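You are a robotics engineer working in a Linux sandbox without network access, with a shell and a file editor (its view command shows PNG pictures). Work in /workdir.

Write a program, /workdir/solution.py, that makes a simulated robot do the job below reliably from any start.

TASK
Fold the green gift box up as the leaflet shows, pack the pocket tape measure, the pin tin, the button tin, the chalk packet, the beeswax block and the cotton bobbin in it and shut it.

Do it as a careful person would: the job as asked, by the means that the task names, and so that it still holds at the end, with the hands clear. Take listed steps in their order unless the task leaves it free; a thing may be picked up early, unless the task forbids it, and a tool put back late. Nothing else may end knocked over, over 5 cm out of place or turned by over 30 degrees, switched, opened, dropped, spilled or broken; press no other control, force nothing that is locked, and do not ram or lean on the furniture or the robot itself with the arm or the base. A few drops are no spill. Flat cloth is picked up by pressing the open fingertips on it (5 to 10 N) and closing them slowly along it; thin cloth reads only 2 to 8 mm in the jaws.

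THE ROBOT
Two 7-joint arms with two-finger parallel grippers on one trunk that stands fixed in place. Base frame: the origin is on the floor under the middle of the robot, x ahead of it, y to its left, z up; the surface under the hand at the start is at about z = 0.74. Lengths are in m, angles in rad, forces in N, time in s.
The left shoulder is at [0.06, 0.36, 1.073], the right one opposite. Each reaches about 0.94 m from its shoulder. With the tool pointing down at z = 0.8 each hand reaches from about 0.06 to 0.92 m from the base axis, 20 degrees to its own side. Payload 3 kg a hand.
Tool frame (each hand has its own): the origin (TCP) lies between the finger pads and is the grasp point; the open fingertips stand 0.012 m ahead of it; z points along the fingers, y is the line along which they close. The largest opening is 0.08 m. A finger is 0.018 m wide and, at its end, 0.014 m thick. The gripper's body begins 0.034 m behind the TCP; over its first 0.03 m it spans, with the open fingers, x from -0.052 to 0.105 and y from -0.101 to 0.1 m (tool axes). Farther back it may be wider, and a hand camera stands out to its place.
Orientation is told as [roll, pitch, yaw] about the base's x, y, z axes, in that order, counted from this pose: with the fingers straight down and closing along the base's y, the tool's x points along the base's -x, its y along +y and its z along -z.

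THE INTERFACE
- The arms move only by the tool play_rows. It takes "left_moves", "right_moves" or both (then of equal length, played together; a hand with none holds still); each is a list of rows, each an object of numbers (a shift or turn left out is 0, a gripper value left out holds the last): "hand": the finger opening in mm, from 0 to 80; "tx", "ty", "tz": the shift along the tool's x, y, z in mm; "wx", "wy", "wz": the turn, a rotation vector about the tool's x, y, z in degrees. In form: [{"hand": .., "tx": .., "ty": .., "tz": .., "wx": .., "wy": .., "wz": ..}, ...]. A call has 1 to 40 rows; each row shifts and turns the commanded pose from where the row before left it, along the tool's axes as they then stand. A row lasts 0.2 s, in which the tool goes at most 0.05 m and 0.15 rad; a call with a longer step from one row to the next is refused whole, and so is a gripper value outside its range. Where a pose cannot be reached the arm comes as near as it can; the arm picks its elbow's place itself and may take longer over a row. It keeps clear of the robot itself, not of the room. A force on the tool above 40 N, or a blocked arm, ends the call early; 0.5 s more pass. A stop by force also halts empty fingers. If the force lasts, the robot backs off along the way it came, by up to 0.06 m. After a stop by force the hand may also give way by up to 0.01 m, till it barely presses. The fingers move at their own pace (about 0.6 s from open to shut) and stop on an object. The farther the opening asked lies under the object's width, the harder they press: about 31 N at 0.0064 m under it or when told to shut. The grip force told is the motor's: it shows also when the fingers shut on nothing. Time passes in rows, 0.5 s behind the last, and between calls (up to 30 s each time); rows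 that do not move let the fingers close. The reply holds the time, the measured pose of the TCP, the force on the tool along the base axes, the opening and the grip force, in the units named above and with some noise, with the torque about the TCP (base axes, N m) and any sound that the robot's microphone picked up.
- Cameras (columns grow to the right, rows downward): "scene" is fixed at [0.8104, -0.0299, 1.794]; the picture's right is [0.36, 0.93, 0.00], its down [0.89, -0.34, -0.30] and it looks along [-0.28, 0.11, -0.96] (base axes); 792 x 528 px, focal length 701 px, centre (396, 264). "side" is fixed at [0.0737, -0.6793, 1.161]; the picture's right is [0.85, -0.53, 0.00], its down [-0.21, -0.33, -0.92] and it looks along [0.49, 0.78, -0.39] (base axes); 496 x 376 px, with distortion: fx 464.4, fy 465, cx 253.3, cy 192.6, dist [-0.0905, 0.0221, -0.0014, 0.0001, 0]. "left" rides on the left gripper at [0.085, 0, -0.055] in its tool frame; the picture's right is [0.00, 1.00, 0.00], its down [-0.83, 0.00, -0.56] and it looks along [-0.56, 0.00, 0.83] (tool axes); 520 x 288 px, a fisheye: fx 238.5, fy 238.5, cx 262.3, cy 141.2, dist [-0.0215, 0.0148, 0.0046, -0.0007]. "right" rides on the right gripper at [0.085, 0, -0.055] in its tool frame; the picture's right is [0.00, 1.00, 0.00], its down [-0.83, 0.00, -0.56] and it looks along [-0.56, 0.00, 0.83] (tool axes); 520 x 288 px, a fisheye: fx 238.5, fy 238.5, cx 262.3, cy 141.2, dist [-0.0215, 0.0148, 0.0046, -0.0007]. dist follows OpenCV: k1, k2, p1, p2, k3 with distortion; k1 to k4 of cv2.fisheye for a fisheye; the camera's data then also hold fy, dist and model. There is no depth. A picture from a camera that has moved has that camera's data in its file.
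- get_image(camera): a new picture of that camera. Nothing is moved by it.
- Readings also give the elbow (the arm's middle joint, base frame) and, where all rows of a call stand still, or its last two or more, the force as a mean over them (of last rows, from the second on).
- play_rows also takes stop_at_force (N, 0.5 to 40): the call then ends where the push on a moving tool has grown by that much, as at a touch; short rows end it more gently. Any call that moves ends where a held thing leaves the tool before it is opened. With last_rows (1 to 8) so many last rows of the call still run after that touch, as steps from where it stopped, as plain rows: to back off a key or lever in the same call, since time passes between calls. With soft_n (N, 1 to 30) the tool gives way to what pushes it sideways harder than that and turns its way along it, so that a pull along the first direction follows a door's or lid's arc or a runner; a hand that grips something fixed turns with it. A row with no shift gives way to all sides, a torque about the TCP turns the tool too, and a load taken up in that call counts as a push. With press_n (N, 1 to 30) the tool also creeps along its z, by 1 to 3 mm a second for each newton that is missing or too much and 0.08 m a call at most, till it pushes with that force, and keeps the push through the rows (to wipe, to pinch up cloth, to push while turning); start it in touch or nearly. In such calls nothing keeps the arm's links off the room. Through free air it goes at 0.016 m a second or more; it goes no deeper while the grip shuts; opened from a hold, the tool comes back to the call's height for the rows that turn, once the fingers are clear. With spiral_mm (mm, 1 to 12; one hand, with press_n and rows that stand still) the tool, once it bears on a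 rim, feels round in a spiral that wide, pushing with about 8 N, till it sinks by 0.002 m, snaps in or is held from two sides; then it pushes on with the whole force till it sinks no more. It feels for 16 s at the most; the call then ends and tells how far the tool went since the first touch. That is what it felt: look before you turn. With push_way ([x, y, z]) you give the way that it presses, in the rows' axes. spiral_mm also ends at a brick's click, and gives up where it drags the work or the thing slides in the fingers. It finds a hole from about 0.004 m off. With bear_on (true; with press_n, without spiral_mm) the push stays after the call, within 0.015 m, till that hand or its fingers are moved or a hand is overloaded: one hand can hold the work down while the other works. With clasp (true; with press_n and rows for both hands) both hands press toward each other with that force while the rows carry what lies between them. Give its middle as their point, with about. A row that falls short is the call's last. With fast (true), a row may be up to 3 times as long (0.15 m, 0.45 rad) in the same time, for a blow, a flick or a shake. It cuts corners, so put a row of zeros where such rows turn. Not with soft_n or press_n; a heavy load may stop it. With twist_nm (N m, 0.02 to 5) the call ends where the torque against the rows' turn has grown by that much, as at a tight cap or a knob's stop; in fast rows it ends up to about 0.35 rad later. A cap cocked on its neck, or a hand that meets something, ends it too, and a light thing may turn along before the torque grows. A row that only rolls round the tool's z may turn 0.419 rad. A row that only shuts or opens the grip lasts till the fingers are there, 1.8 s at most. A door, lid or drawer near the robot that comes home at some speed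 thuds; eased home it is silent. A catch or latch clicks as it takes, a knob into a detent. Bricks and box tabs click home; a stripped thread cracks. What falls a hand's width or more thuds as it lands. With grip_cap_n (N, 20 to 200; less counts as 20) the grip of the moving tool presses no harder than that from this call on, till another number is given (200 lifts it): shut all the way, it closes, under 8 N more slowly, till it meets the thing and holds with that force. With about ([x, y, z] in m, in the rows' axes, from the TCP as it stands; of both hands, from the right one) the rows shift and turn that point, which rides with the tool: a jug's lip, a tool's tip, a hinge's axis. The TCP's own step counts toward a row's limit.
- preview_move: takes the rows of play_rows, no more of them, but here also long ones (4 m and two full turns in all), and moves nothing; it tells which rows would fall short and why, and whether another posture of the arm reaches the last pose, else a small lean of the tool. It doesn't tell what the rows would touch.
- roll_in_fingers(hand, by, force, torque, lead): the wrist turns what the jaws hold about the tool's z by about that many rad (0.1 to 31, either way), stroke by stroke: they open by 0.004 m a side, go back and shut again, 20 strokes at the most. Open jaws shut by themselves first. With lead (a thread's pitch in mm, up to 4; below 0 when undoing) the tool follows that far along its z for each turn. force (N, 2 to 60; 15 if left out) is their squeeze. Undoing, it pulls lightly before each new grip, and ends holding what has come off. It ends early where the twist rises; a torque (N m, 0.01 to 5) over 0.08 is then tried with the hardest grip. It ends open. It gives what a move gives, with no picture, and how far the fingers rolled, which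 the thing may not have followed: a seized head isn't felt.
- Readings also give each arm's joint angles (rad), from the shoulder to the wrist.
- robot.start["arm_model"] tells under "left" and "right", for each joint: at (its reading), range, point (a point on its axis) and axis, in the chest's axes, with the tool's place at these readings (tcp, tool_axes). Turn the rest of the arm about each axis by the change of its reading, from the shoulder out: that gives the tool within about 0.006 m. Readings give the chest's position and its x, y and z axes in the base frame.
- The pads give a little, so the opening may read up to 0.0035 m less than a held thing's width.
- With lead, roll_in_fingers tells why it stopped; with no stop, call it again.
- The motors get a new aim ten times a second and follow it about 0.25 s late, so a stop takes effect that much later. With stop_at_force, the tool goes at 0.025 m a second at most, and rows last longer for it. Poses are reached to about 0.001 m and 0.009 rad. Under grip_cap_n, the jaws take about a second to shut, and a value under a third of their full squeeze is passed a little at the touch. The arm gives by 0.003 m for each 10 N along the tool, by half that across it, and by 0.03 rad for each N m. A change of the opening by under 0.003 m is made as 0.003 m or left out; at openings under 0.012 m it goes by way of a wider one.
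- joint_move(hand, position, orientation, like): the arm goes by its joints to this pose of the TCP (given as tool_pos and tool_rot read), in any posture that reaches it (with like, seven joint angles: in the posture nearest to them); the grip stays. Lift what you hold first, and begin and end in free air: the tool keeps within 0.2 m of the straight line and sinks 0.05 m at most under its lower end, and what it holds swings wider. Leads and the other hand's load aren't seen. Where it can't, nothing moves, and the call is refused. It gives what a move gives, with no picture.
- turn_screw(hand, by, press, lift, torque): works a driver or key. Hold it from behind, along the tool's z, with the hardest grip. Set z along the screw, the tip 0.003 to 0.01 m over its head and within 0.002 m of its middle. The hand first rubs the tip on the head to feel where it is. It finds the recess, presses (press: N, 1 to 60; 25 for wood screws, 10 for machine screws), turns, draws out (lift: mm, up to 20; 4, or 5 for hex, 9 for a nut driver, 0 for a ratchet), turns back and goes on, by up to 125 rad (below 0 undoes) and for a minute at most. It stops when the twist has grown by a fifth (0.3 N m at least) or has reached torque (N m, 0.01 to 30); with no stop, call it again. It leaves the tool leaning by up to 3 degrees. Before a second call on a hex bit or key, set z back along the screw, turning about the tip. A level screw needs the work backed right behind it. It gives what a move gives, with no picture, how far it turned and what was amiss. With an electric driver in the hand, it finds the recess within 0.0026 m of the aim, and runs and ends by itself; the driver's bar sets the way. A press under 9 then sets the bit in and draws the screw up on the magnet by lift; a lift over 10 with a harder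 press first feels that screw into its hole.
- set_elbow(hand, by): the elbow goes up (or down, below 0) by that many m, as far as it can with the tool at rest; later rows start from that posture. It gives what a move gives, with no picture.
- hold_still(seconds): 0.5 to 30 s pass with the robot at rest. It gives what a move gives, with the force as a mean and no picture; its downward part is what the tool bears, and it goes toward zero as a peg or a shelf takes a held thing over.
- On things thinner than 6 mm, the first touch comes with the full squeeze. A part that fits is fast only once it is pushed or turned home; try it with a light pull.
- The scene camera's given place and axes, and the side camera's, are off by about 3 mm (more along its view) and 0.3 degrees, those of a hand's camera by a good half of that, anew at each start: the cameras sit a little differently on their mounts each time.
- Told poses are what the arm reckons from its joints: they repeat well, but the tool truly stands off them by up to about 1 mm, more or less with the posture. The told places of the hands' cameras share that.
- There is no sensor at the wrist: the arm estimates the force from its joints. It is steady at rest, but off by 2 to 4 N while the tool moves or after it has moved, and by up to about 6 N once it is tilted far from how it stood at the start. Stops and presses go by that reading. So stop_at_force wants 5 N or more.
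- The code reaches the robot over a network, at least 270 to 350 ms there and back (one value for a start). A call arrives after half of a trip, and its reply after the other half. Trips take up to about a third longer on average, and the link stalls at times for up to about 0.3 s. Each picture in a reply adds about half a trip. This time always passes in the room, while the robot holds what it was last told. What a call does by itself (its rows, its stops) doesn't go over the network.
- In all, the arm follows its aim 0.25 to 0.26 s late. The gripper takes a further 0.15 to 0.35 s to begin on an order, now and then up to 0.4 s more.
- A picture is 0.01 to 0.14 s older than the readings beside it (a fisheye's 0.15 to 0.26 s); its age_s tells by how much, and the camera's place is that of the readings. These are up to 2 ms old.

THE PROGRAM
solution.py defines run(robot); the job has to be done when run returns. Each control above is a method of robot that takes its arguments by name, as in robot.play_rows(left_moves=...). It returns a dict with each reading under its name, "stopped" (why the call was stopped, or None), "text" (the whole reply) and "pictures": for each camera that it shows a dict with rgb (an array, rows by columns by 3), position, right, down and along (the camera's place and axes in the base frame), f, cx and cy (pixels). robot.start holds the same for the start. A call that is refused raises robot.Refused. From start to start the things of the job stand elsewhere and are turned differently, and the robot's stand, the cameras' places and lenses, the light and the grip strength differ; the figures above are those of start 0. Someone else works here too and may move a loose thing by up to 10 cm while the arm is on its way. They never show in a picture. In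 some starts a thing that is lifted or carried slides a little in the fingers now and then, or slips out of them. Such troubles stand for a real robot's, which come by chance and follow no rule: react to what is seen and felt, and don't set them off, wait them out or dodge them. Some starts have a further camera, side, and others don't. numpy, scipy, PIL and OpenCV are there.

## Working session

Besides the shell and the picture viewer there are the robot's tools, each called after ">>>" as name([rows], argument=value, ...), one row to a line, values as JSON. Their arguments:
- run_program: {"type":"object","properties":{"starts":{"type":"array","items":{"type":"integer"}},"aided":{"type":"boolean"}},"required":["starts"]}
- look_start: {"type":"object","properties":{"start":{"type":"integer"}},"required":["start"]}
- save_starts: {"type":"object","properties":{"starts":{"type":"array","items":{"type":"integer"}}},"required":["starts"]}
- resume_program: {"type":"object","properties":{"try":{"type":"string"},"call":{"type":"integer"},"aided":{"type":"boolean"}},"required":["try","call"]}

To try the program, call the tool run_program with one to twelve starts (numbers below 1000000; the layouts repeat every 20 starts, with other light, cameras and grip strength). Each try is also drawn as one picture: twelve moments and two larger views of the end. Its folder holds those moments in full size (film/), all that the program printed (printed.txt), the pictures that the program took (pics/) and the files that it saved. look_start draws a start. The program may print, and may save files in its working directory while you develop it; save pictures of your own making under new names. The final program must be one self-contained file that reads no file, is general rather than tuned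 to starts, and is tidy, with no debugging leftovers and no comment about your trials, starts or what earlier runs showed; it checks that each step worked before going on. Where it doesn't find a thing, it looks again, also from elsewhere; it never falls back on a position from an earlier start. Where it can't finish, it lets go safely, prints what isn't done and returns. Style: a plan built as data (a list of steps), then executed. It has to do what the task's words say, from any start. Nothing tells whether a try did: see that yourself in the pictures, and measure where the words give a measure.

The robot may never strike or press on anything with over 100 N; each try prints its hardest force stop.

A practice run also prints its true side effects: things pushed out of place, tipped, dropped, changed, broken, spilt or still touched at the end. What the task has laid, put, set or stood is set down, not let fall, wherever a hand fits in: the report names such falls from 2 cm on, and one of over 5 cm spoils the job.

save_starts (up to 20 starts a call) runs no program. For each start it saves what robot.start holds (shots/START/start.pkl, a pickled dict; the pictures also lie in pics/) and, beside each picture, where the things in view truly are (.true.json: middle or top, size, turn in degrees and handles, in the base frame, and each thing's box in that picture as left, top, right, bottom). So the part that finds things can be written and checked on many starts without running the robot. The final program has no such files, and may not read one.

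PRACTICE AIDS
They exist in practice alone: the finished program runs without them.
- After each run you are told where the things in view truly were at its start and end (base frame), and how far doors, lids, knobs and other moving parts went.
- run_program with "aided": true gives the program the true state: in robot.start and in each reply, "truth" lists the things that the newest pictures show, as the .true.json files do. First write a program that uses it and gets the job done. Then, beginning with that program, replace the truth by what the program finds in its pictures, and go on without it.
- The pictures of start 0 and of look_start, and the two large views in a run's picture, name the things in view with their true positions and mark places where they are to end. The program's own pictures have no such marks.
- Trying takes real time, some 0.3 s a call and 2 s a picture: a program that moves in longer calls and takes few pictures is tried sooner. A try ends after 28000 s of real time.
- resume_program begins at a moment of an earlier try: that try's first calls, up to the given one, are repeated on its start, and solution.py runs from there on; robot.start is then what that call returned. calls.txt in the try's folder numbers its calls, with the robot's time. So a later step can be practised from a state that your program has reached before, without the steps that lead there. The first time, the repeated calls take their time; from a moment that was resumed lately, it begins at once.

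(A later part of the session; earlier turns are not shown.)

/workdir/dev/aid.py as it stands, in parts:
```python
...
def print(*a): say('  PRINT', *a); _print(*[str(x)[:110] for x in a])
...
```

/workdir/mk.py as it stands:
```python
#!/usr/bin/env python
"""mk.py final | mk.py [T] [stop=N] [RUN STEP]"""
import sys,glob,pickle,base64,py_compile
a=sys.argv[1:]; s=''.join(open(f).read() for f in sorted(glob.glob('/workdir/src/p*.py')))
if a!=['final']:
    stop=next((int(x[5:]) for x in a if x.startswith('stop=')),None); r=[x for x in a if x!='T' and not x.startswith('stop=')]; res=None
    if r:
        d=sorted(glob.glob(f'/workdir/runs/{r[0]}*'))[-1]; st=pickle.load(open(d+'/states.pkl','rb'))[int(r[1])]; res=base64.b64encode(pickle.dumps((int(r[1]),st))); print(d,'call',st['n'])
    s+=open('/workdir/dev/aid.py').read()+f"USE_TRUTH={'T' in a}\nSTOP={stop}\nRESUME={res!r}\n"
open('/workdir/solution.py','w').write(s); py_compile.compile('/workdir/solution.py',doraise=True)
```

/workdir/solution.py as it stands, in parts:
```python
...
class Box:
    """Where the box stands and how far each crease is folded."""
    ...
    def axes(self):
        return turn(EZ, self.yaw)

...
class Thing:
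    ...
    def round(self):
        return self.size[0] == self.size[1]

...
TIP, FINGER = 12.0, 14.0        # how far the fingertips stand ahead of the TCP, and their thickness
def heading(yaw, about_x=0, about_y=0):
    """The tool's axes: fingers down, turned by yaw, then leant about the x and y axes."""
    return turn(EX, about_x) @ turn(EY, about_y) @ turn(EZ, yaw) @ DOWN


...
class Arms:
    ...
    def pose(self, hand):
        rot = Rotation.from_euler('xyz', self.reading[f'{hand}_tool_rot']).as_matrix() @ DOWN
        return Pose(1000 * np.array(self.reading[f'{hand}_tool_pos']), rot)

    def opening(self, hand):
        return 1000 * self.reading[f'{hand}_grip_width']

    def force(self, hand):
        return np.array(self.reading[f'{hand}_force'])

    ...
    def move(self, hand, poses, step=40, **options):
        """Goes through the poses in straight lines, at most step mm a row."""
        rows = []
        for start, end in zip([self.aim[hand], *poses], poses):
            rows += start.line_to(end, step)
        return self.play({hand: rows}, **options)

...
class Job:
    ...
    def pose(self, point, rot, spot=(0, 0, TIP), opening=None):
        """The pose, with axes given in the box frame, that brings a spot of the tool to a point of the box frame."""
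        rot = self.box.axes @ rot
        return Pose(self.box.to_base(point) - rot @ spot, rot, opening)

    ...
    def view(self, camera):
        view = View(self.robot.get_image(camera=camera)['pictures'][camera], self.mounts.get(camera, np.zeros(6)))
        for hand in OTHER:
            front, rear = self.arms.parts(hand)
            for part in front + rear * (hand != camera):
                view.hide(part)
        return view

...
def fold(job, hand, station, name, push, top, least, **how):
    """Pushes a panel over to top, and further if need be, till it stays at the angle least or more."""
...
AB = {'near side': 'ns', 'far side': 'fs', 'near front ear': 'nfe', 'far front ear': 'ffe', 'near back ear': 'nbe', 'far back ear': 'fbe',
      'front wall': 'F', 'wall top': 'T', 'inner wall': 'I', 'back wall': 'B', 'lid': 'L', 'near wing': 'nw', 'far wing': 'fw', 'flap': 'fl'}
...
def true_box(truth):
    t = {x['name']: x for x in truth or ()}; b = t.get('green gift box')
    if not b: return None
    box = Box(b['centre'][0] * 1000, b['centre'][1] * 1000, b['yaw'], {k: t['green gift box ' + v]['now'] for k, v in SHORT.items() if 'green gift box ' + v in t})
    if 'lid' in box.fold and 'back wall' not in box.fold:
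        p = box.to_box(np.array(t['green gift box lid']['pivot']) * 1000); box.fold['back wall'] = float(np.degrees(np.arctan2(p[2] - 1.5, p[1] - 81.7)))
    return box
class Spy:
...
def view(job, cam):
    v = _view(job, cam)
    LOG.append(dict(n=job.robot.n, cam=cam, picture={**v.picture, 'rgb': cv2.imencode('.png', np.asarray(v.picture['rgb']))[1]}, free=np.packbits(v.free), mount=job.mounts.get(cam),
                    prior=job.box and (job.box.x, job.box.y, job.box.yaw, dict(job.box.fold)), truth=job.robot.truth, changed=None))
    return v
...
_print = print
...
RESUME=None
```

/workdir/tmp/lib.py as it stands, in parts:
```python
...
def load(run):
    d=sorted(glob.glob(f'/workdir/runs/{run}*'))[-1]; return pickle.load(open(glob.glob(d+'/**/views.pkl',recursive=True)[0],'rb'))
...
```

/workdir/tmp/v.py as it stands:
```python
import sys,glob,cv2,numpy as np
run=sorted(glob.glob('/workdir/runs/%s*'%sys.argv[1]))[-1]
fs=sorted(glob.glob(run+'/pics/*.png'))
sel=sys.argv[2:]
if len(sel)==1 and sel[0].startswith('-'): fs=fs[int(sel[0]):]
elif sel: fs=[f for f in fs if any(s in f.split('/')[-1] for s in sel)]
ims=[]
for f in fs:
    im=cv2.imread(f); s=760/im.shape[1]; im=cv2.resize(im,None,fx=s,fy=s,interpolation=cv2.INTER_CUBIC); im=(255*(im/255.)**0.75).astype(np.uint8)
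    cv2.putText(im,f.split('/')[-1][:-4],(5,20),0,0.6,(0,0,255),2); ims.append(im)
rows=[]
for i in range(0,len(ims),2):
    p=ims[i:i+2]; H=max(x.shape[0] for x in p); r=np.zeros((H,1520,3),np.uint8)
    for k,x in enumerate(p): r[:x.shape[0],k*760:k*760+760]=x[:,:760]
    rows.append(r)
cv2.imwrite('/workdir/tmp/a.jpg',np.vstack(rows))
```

>>> run_program(starts=[11,13], aided=true)

```text
start 11: the program ran to its end; ended at 339 s after 132 calls; force stops 3, the hardest at 44 N; side effects: none; picture: runs/066_start11/film.png
truly, at the start (base frame, m): green gift box middle [0.501, 0.095, 0.741], turned 2.0 degrees; pocket tape measure middle [0.587, -0.342, 0.749], turned -22.0 degrees; green gift box inside top [0.501, 0.097, 0.743], turned 2.0 degrees; pin tin middle [0.53, -0.19, 0.748], turned 149.0 degrees; button tin middle [0.464, -0.265, 0.749], turned -102.0 degrees; chalk packet middle [0.452, -0.161, 0.748], turned 87.0 degrees; beeswax block middle [0.666, -0.098, 0.749], turned 93.0 degrees; cotton bobbin middle [0.708, -0.276, 0.749], turned 39.0 degrees; green gift box right back ear middle [0.614, 0.205, 0.741], turned to 0.0 degrees (shut 90.0, open 0.0); green gift box right side middle [0.618, 0.099, 0.741], turned to 0.0 degrees (shut 90.0, open 0.0); green gift box back wall middle [0.497, 0.202, 0.741], turned to -0.0 degrees (shut 90.0, open 0.0); green gift box right lid wing middle [0.6, 0.31, 0.741], turned to 0.0 degrees (shut 90.0, open 0.0); green gift box right front ear middle [0.621, -0.008, 0.741], turned to -0.0 degrees (shut 90.0, open 0.0); green gift box lid middle [0.494, 0.304, 0.741], turned to 0.0 degrees (shut 90.0, open 0.0); green gift box front wall middle [0.504, -0.011, 0.741], turned to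 -0.0 degrees (shut 90.0, open 0.0); green gift box wall top middle [0.505, -0.04, 0.741], turned to -0.0 degrees (shut 90.0, open 0.0)
truly, at the end (base frame, m): green gift box middle [0.508, 0.102, 0.742], turned 3.0 degrees; pocket tape measure middle [0.587, -0.342, 0.749], turned -22.0 degrees; green gift box inside top [0.508, 0.104, 0.743], turned 3.0 degrees; pin tin middle [0.53, -0.19, 0.748], turned 149.0 degrees; button tin middle [0.464, -0.265, 0.749], turned -102.0 degrees; chalk packet middle [0.452, -0.161, 0.748], turned 87.0 degrees; beeswax block middle [0.666, -0.098, 0.749], turned 93.0 degrees; cotton bobbin middle [0.708, -0.276, 0.749], turned 39.0 degrees; green gift box inner wall middle [0.512, 0.009, 0.807], turned to 22.8 degrees (shut 90.0, open 0.0); green gift box wall top middle [0.513, -0.008, 0.785], turned to 53.0 degrees (shut 90.0, open 0.0); green gift box front wall middle [0.512, 0.006, 0.762], turned to 53.7 degrees (shut 90.0, open 0.0); green gift box left front ear middle [0.445, 0.017, 0.77], turned to 81.8 degrees (shut 90.0, open 0.0); green gift box lid middle [0.499, 0.31, 0.741], turned to 0.0 degrees (shut 90.0, open 0.0); green gift box right front ear middle [0.578, 0.023, 0.771], turned to 81.7 degrees (shut 90.0, open 0.0); green gift box lid flap middle [0.494, 0.407, 0.742], turned to 0.0 degrees (shut 90.0, open 0.0); green gift box right lid wing middle [0.605, 0.318, 0.742], turned to 0.1 degrees (shut 90.0, open 0.0)
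truly, parts that move: green gift box right back ear turns from 90 (shut) to 0 (open) degrees: 0 at the start, -7 to 0 on the way, -1 at the end; green gift box right side turns from 90 (shut) to 0 (open) degrees: 0 at the start, 0 to 139.4 on the way, 78.1 at the end; green gift box back wall turns from 90 (shut) to 0 (open) degrees: -0 at the start, -0.2 to 0.7 on the way, -0 at the end; green gift box right lid wing turns from 90 (shut) to 0 (open) degrees: 0 at the start, 0 to 0.1 on the way, 0.1 at the end; green gift box right front ear turns from 90 (shut) to 0 (open) degrees: -0 at the start, -6.8 to 141.2 on the way, 81.7 at the end; green gift box lid turns from 90 (shut) to 0 (open) degrees: 0 at the start, 0 to 0.2 on the way, 0 at the end; green gift box front wall turns from 90 (shut) to 0 (open) degrees: -0 at the start, -0 to 97 on the way, 53.7 at the end; green gift box wall top turns from 90 (shut) to 0 (open) degrees: -0 at the start, -0 to 96.9 on the way, 53 at the end
fold the front wall over the ears: stopped in row 5 (right hand): the force on the tool passed its limit at 43
fold the front wall over the ears: stopped in row 8 (right hand): the held thing left the tool; the commanded 
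fold the front wall over the ears: stopped in row 4 (right hand): the force on the tool passed its limit at 44
Not done from 8 fold the front wall over the ears

start 13: the program ran to its end; ended at 384 s after 157 calls; force stops 0; side effects: none; picture: runs/066_start13/film.png
truly, at the start (base frame, m): green gift box middle [0.602, 0.271, 0.741], turned 30.0 degrees; pocket tape measure middle [0.636, -0.077, 0.749], turned 81.0 degrees; green gift box inside top [0.601, 0.272, 0.743], turned 30.0 degrees; pin tin middle [0.776, -0.123, 0.748], turned 25.0 degrees; button tin middle [0.561, -0.007, 0.749], turned 72.0 degrees; chalk packet middle [0.719, 0.041, 0.748], turned -55.0 degrees; beeswax block middle [0.819, -0.048, 0.749], turned 16.0 degrees; cotton bobbin middle [0.691, -0.16, 0.749], turned -66.0 degrees; green gift box left side middle [0.501, 0.212, 0.741], turned to 0.0 degrees (shut 90.0, open 0.0); green gift box left back ear middle [0.448, 0.304, 0.741], turned to 0.0 degrees (shut 90.0, open 0.0); green gift box back wall middle [0.548, 0.363, 0.741], turned to -0.0 degrees (shut 90.0, open 0.0); green gift box left front ear middle [0.555, 0.119, 0.741], turned to -0.0 degrees (shut 90.0, open 0.0); green gift box left lid wing middle [0.403, 0.4, 0.741], turned to 0.0 degrees (shut 90.0, open 0.0); green gift box front wall middle [0.656, 0.179, 0.741], turned to -0.0 degrees (shut 90.0, open 0.0); green gift box lid middle [0.497, 0.451, 0.741], turned to -0.0 degrees (shut 90.0, open 0.0); green gift box wall top middle [0.67, 0.154, 0.741], turned to -0.0 degrees (shut 90.0, open 0.0)
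truly, at the end (base frame, m): green gift box middle [0.526, 0.23, 0.742], turned -8.0 degrees; pocket tape measure middle [0.636, -0.077, 0.749], turned 81.0 degrees; green gift box inside top [0.526, 0.232, 0.743], turned -8.0 degrees; pin tin middle [0.776, -0.123, 0.748], turned 25.0 degrees; button tin middle [0.561, -0.007, 0.749], turned 72.0 degrees; chalk packet middle [0.719, 0.041, 0.748], turned -55.0 degrees; beeswax block middle [0.819, -0.048, 0.749], turned 16.0 degrees; cotton bobbin middle [0.691, -0.16, 0.749], turned -66.0 degrees; green gift box lid middle [0.555, 0.436, 0.741], turned to 0.0 degrees (shut 90.0, open 0.0); green gift box back wall middle [0.541, 0.336, 0.741], turned to -0.0 degrees (shut 90.0, open 0.0); green gift box left lid wing middle [0.45, 0.454, 0.742], turned to 0.0 degrees (shut 90.0, open 0.0); green gift box left back ear middle [0.425, 0.352, 0.742], turned to 0.0 degrees (shut 90.0, open 0.0); green gift box right lid wing middle [0.661, 0.424, 0.742], turned to 0.0 degrees (shut 90.0, open 0.0); green gift box right back ear middle [0.656, 0.319, 0.742], turned to 0.1 degrees (shut 90.0, open 0.0); green gift box lid flap middle [0.569, 0.532, 0.741], turned to -0.0 degrees (shut 90.0, open 0.0); green gift box inner wall middle [0.503, 0.069, 0.742], turned to -0.0 degrees (shut 90.0, open 0.0)
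truly, parts that move: green gift box left side turns from 90 (shut) to 0 (open) degrees: 0 at the start, 0 to 0 on the way, 0 at the end; green gift box left back ear turns from 90 (shut) to 0 (open) degrees: 0 at the start, 0 to 0 on the way, 0 at the end; green gift box back wall turns from 90 (shut) to 0 (open) degrees: -0 at the start, -0 to -0 on the way, -0 at the end; green gift box left front ear turns from 90 (shut) to 0 (open) degrees: -0 at the start, -0 to -0 on the way, -0 at the end; green gift box left lid wing turns from 90 (shut) to 0 (open) degrees: 0 at the start, 0 to 0 on the way, 0 at the end; green gift box front wall turns from 90 (shut) to 0 (open) degrees: -0 at the start, -0 to -0 on the way, 0 at the end; green gift box lid turns from 90 (shut) to 0 (open) degrees: -0 at the start, -0 to -0 on the way, 0 at the end; green gift box wall top turns from 90 (shut) to 0 (open) degrees: -0 at the start, -0 to -0 on the way, 0 at the end
slide the blank within reach: the box does not slide to its place
slide the blank within reach: the box does not slide to its place
slide the blank within reach: the box does not slide to its place
Not done from 1 slide the blank within reach
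```

```bash
cd /workdir; cat > lg.py <<'E'
#!/usr/bin/env python
"""lg.py RUN [from step] : short log"""
import sys,glob,re
for d in sorted(glob.glob(f'/workdir/runs/{sys.argv[1]}*')):
    print('==',d[14:]); on=len(sys.argv)<3; o=''
    for l in open(d+'/log.txt'):
        l=l.rstrip()
        if l[0].isdigit(): on=on or int(l.split()[0])>=int(sys.argv[2])
        if not on: continue
        l=re.sub(r'hand out of reach, approached as far as the arm can','OOR',l); l=re.sub(r'\(the readings.*','',l); l=re.sub(r'\bnp\.float64|array','',l)
        if l.startswith('  look'):
            w=l.split(); keep=[x for x in w[3:] if not re.match(r'[a-zA-Z]+(-?\d+)/(-?\d+)$',x) or abs(eval(re.sub('[a-zA-Z]','',x).replace('/','-')))>3 or repr(re.match('[a-zA-Z]+',x)[0]) in l]
            o+=' |'+w[1]+w[2]+' '+' '.join(x for x in keep if x[0] not in "['"); continue
        o+='\n'+l[:170]
    print(o[1:])
E
chmod +x lg.py; ./lg.py 066
```

```text
== 066_start11
0 find the blank and the things call 0 t0 None
1 slide the blank within reach call 18 t34 501,97,2 |21l d-0.9,2.1,-0.4
2 start the far side call 21 t41 500,97,2 |24l d0.1,1.6,-0.1 |28r d-1.0,2.3,0.4 |36r d-0.7,1.7,0.4 fs30/30
3 start the near side call 36 t77 500,97,1 |44r d-0.4,1.6,0.3 ns35/27
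4 stand the near side up call 44 t101 505,98,2 |49l d-0.4,1.8,-0.3 |53r d0.0,1.5,0.1 |60r d0.4,1.7,0.2 ns82/82
5 stand the far side up call 60 t140 504,98,2 |67r d0.5,1.5,0.2 fs81/81
6 turn the far front ear in call 67 t163 504,98,2 |73r d1.9,1.0,0.0 ffe82/82
7 turn the near front ear in call 73 t186 506,97,2 |79r d0.6,0.4,0.3
8 fold the front wall over the ears call 79 t209 506,97,2 |81r d0.9,0.5,0.3
  ! 89 stopped in row 5 (right hand): the force on the tool passed its limit at 43 N 
  PRINT fold the front wall over the ears: stopped in row 5 (right hand): the force on the tool passed its limit at 43 N  |96l d0.0,2.3,0.2 F1/53 T0/31 I0/6 |100r d-0.2,1.5,0.3
  ! 108 stopped in row 8 (right hand): the held thing left the tool; the commanded pose is now the measured one
  PRINT fold the front wall over the ears: stopped in row 8 (right hand): the held thing left the tool; the commanded pose is now the measured one
  ! 111 stopped in row 2 (left hand): the force on the tool passed its limit at 40 N  |116l d-0.1,2.3,0.3 T31/53 I6/23 |120r d0.1,2.8,0.5
  ! 128 stopped in row 4 (right hand): the force on the tool passed its limit at 44 N 
  PRINT fold the front wall over the ears: stopped in row 4 (right hand): the force on the tool passed its limit at 44 N 
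  PRINT Not done from 8 fold the front wall over the ears
== 066_start13
0 find the blank and the things call 0 t0 None
1 slide the blank within reach call 16 t34 601,271,30 |19l d-0.4,1.1,0.3 |25l d-0.3,0.2,0.1 |31l d0.4,1.0,-0.1 |37l d0.3,0.9,0.2 |43l d-0.4,0.3,0.5 |49l d-0.6,0.5,0.1 |55l d0.2,0.6,0.0
  PRINT slide the blank within reach: the box does not slide to its place |66l d-1.0,0.5,-0.1 |72l d-0.2,0.7,-0.3 |78l d-0.4,0.1,-0.0 |84l d-0.2,-0.0,0.3 |90l d-0.2,0.9,-0.1 |96l d-0.5,0.8,0.5 |102l d0.1,0.7,0.0
  PRINT slide the blank within reach: the box does not slide to its place |113l d-0.6,0.1,-0.3 |119l d-0.6,0.9,0.2 |125l d-0.1,1.0,-0.2 |131l d-0.6,0.7,0.3 |137l d0.2,0.7,-0.2 |143l d0.3,0.4,-0.5 |149l d-0.1,0.2,0.3
  PRINT slide the blank within reach: the box does not slide to its place
  PRINT Not done from 1 slide the blank within reach
```

```bash
cd /workdir; stat -c '%y %n' solution.py runs/06[2-6]*/printed.txt | cut -c12-19,36-; python - <<'E'
exec(open('tmp/lib.py').read())
L=load('066_start13')
for e in L:
    t=true_box(e['truth'])
    if e['prior'] and e['n']>18 and t: print(e['n'],np.round(e['prior'][:3]),'->',round(t.x),round(t.y),t.yaw,end=' | ')
    if e['n']>80: break
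E
cat > dev/x1.py <<'E'
def A3(job):
    t=true_box(job.robot.truth); f=job.box.axes.T@job.arms.force('right')
    return (' '.join(f"{AB[k]}{a:.0f}" for k,a in t.fold.items() if k in('front wall','wall top','inner wall','near front ear','far front ear')) if t else '')+f" F{f[1]:.0f},{f[2]:.0f} w{job.arms.opening('right'):.0f}"
def run(robot):
    import base64
    job = Job(Spy(robot)); first, st = pickle.loads(base64.b64decode(RESUME)); job.box = Box(*st['box']); job.mounts = st['mounts']; arms=job.arms; hand='right'
    job.view('right')
    def tip(y, z, opening=0, lean=0): return job.pose((0, y, z), heading(0, 0, lean), (0, FINGER + opening / 2, TIP), opening)
    _print(A3(job))
    try:
        for y,z,w in ((-98,94,46),(-72, 94,46), (-55, 87,46), (-41, 76,46), (-33, 64,46), (-36, 57,46),(-37,52,44),(-38, 46, 40), (-40,42,37),(-42, 37, 33), (-47, 22, 27)):
            arms.move(hand,[tip(y,z,w)],5 if z>55 else 2); _print((y,z,w),A3(job))
            if z==42: job.view('left'); job.view('side'); job.view('right')
    except Trouble: _print('stop',A3(job))
E
./mk.py T 066_start11 8; cat dev/x1.py >> solution.py
```

```text
11:02:19 solution.py
10:36:18 runs/062_start11/printed.txt
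10:33:52 runs/062_start13/printed.txt
10:35:44 runs/062_start17/printed.txt
10:46:37 runs/063_start11/printed.txt
10:58:04 runs/064_start17/printed.txt
11:00:08 runs/065_start11/printed.txt
11:27:22 runs/066_start11/printed.txt
11:24:46 runs/066_start13/printed.txt
19 [601. 271.  30.] -> 602 271 30.0 | 25 [520 230 -12] -> 560 250 20.0 | 31 [510 250 -12] -> 538 258 14.0 | 37 [520 230 -12] -> 542 241 9.0 | 43 [510 240 -12] -> 530 245 5.0 | 49 [510 250 -12] -> 524 250 2.0 | 55 [520 230 -12] -> 530 235 -1.0 | 66 [520 230 -12] -> 530 234 -2.0 | 72 [520 230 -12] -> 529 233 -2.0 | 78 [520 230 -12] -> 529 233 -3.0 | 84 [520 230 -12] -> 529 232 -4.0 | /workdir/runs/066_start11 call 79
```

>>> resume_program(try="066_start11", call=85, aided=true)

```text
start 11: the program ran to its end; ended at 249 s after 14 calls; force stops 1, the hardest at 42 N; side effects: gift box inner is still touched; gift box lid is still touched; picture: runs/067_start11/film.png
truly, at the start (base frame, m): green gift box middle [0.501, 0.095, 0.741], turned 2.0 degrees; pocket tape measure middle [0.587, -0.342, 0.749], turned -22.0 degrees; green gift box inside top [0.501, 0.097, 0.743], turned 2.0 degrees; pin tin middle [0.53, -0.19, 0.748], turned 149.0 degrees; button tin middle [0.464, -0.265, 0.749], turned -102.0 degrees; chalk packet middle [0.452, -0.161, 0.748], turned 87.0 degrees; beeswax block middle [0.666, -0.098, 0.749], turned 93.0 degrees; cotton bobbin middle [0.708, -0.276, 0.749], turned 39.0 degrees; green gift box right back ear middle [0.614, 0.205, 0.741], turned to 0.0 degrees (shut 90.0, open 0.0); green gift box right side middle [0.618, 0.099, 0.741], turned to 0.0 degrees (shut 90.0, open 0.0); green gift box back wall middle [0.497, 0.202, 0.741],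 turned to -0.0 degrees (shut 90.0, open 0.0); green gift box right lid wing middle [0.6, 0.31, 0.741], turned to 0.0 degrees (shut 90.0, open 0.0); green gift box right front ear middle [0.621, -0.008, 0.741], turned to -0.0 degrees (shut 90.0, open 0.0); green gift box lid middle [0.494, 0.304, 0.741], turned to 0.0 degrees (shut 90.0, open 0.0); green gift box front wall middle [0.504, -0.011, 0.741], turned to -0.0 degrees (shut 90.0, open 0.0); green gift box wall top middle [0.505, -0.04, 0.741], turned to -0.0 degrees (shut 90.0, open 0.0)
truly, at the end (base frame, m): green gift box middle [0.507, 0.099, 0.741], turned 2.0 degrees; pocket tape measure middle [0.587, -0.342, 0.749], turned -22.0 degrees; green gift box inside top [0.507, 0.101, 0.743], turned 2.0 degrees; pin tin middle [0.53, -0.19, 0.748], turned 149.0 degrees; button tin middle [0.464, -0.265, 0.749], turned -102.0 degrees; chalk packet middle [0.452, -0.161, 0.748], turned 87.0 degrees; beeswax block middle [0.666, -0.098, 0.749], turned 93.0 degrees; cotton bobbin middle [0.708, -0.276, 0.749], turned 39.0 degrees; green gift box wall top middle [0.51, 0.025, 0.793], turned to 57.6 degrees (shut 90.0, open 0.0); green gift box inner wall middle [0.509, 0.053, 0.798], turned to 18.8 degrees (shut 90.0, open 0.0); green gift box back wall middle [0.503, 0.206, 0.741], turned to -0.0 degrees (shut 90.0, open 0.0); green gift box front wall middle [0.51, 0.02, 0.767], turned to 94.9 degrees (shut 90.0, open 0.0); green gift box lid middle [0.499, 0.308, 0.741], turned to 0.0 degrees (shut 90.0, open 0.0); green gift box right front ear middle [0.582, 0.04, 0.771], turned to 123.1 degrees (shut 90.0, open 0.0); green gift box left front ear middle [0.437, 0.035, 0.771], turned to 123.7 degrees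 (shut 90.0, open 0.0); green gift box left back ear middle [0.406, 0.202, 0.766], turned to -1.0 degrees (shut 90.0, open 0.0)
truly, parts that move: green gift box right back ear turns from 90 (shut) to 0 (open) degrees: 0 at the start, -7 to 0 on the way, -1 at the end; green gift box right side turns from 90 (shut) to 0 (open) degrees: 0 at the start, 0 to 139.4 on the way, 78.1 at the end; green gift box back wall turns from 90 (shut) to 0 (open) degrees: -0 at the start, -0 to 0.3 on the way, -0 at the end; green gift box right lid wing turns from 90 (shut) to 0 (open) degrees: 0 at the start, 0 to 0.1 on the way, 0.1 at the end; green gift box right front ear turns from 90 (shut) to 0 (open) degrees: -0 at the start, -6.8 to 141.2 on the way, 123.1 at the end; green gift box lid turns from 90 (shut) to 0 (open) degrees: 0 at the start, 0 to 0 on the way, 0 at the end; green gift box front wall turns from 90 (shut) to 0 (open) degrees: -0 at the start, -0 to 97.8 on the way, 94.9 at the end; green gift box wall top turns from 90 (shut) to 0 (open) degrees: -0 at the start, -0 to 57.6 on the way, 57.6 at the end
nfe85 ffe84 F73 T8 I7 F-2,1 w0
(-98, 94, 46) ffe85 F76 T6 I5 F0,-1 w46
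(-72, 94, 46) nfe92 ffe92 F91 T7 I6 F-2,2 w46
(-55, 87, 46) nfe115 ffe110 F95 T17 I13 F-2,3 w45
(-41, 76, 46) nfe117 ffe113 F96 T41 I13 F-1,1 w45
(-33, 64, 46) nfe126 ffe128 F98 T52 I15 F-7,5 w45
(-36, 57, 46) nfe127 ffe128 F98 T52 I16 F-3,14 w46
(-37, 52, 44) nfe128 ffe130 F98 T52 I18 F-2,21 w46
(-38, 46, 40) nfe130 ffe131 F97 T54 I21 F0,25 w40
(-40, 42, 37) nfe131 ffe132 F97 T55 I22 F2,30 w37
stop nfe124 ffe123 F95 T58 I19 F-2,6 w32
```

```bash
cd /workdir; python tmp/v.py 067 -3
```

```text
(no output)
```

```bash
cd /workdir; for r in 035 036 037 038 039 040 041; do echo "== $r $(head -1 runs/${r}_start11/calls.txt | cut -c1-80) $(wc -l < runs/${r}_start11/calls.txt)"; grep -E "F[0-9]+ T" runs/${r}_start11/printed.txt | cut -c1-100 | sed 's/\[.*//' | head -16; done
```

```text
== 035 1 3.3 s play_rows 51
== 036 1 3.3 s play_rows 57
== 037 1 3.3 s play_rows 57
== 038 1 3.3 s play_rows 73
0 F0 T-0 I-0 F-8,-0 
6 F3 T1 I1 F-7,-2 
20 F11 T9 I8 F-6,-2 
40 F30 T12 I11 e78 F-5,-1 
60 F48 T12 I11 e78 F-3,1 
80 F73 T8 I7 e82 e82 F-2,-2 
(-85, 90) F82 T7 I6 e86 e86 F-1,1 
(-72, 88) F91 T7 I6 e94 e94 F-1,1 
(-60, 84) F97 T10 I8 e108 e110 F-2,2 
(-50, 76) F99 T22 I13 e115 e116 F1,5 
(-42, 66) F100 T39 I13 e124 e124 F0,6 
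(-38, 56) F101 T48 I14 e134 e134 F-0,14 
== 039 1 3.3 s play_rows 61
== 040 1 3.3 s play_rows 75
== 041 1 3.3 s play_rows 81
80 F64 T23 I9 e82 e83 F-0,1 w0.0 g16 
(-72, 88) F87 T18 I5 e89 e89 F-0,1 w49.7 g0 
(-50, 78) F94 T32 I12 e109 e112 F-3,3 w49.0 g0 
(-36, 66) F95 T57 I11 e120 e123 F-3,1 w49.0 g0 
(-26, 56) F96 T56 I17 e123 e124 F-21,16 w45.4 g0 
(-26, 46, 50) F92 T59 I16 e116 e116 F2,8 w47.9 g1 
(-30, 38, 42) F92 T60 I22 e106 e106 F-1,6 w42.1 g0 
(-38, 30, 33) F88 T97 I40 e90 e90 F2,6 w33.5 g1 
(-46, 24, 25) F90 T98 I52 e90 e90 F3,5 w25.6 g2 
(-53, 20, 18) F89 T96 I62 e90 e90 F4,10 w20.9 g9 
(-57, 20, 14) F89 T96 I64 e90 e90 F3,9 w20.2 g21 
(-59, 20, 11) F89 T95 I64 e90 e90 F5,9 w20.2 g20 
(-60, 20, 8) F89 T95 I65 e90 e90 F4,9 w20.2 g20 
hold F89 T94 I66 e90 e90 F4,9 w19.8 g19 
open F88 T86 I60 e89 e89 F2,2 w40.0 g0 
up F53 T55 I38 e83 F-1,-1 w39.6 g0 
```

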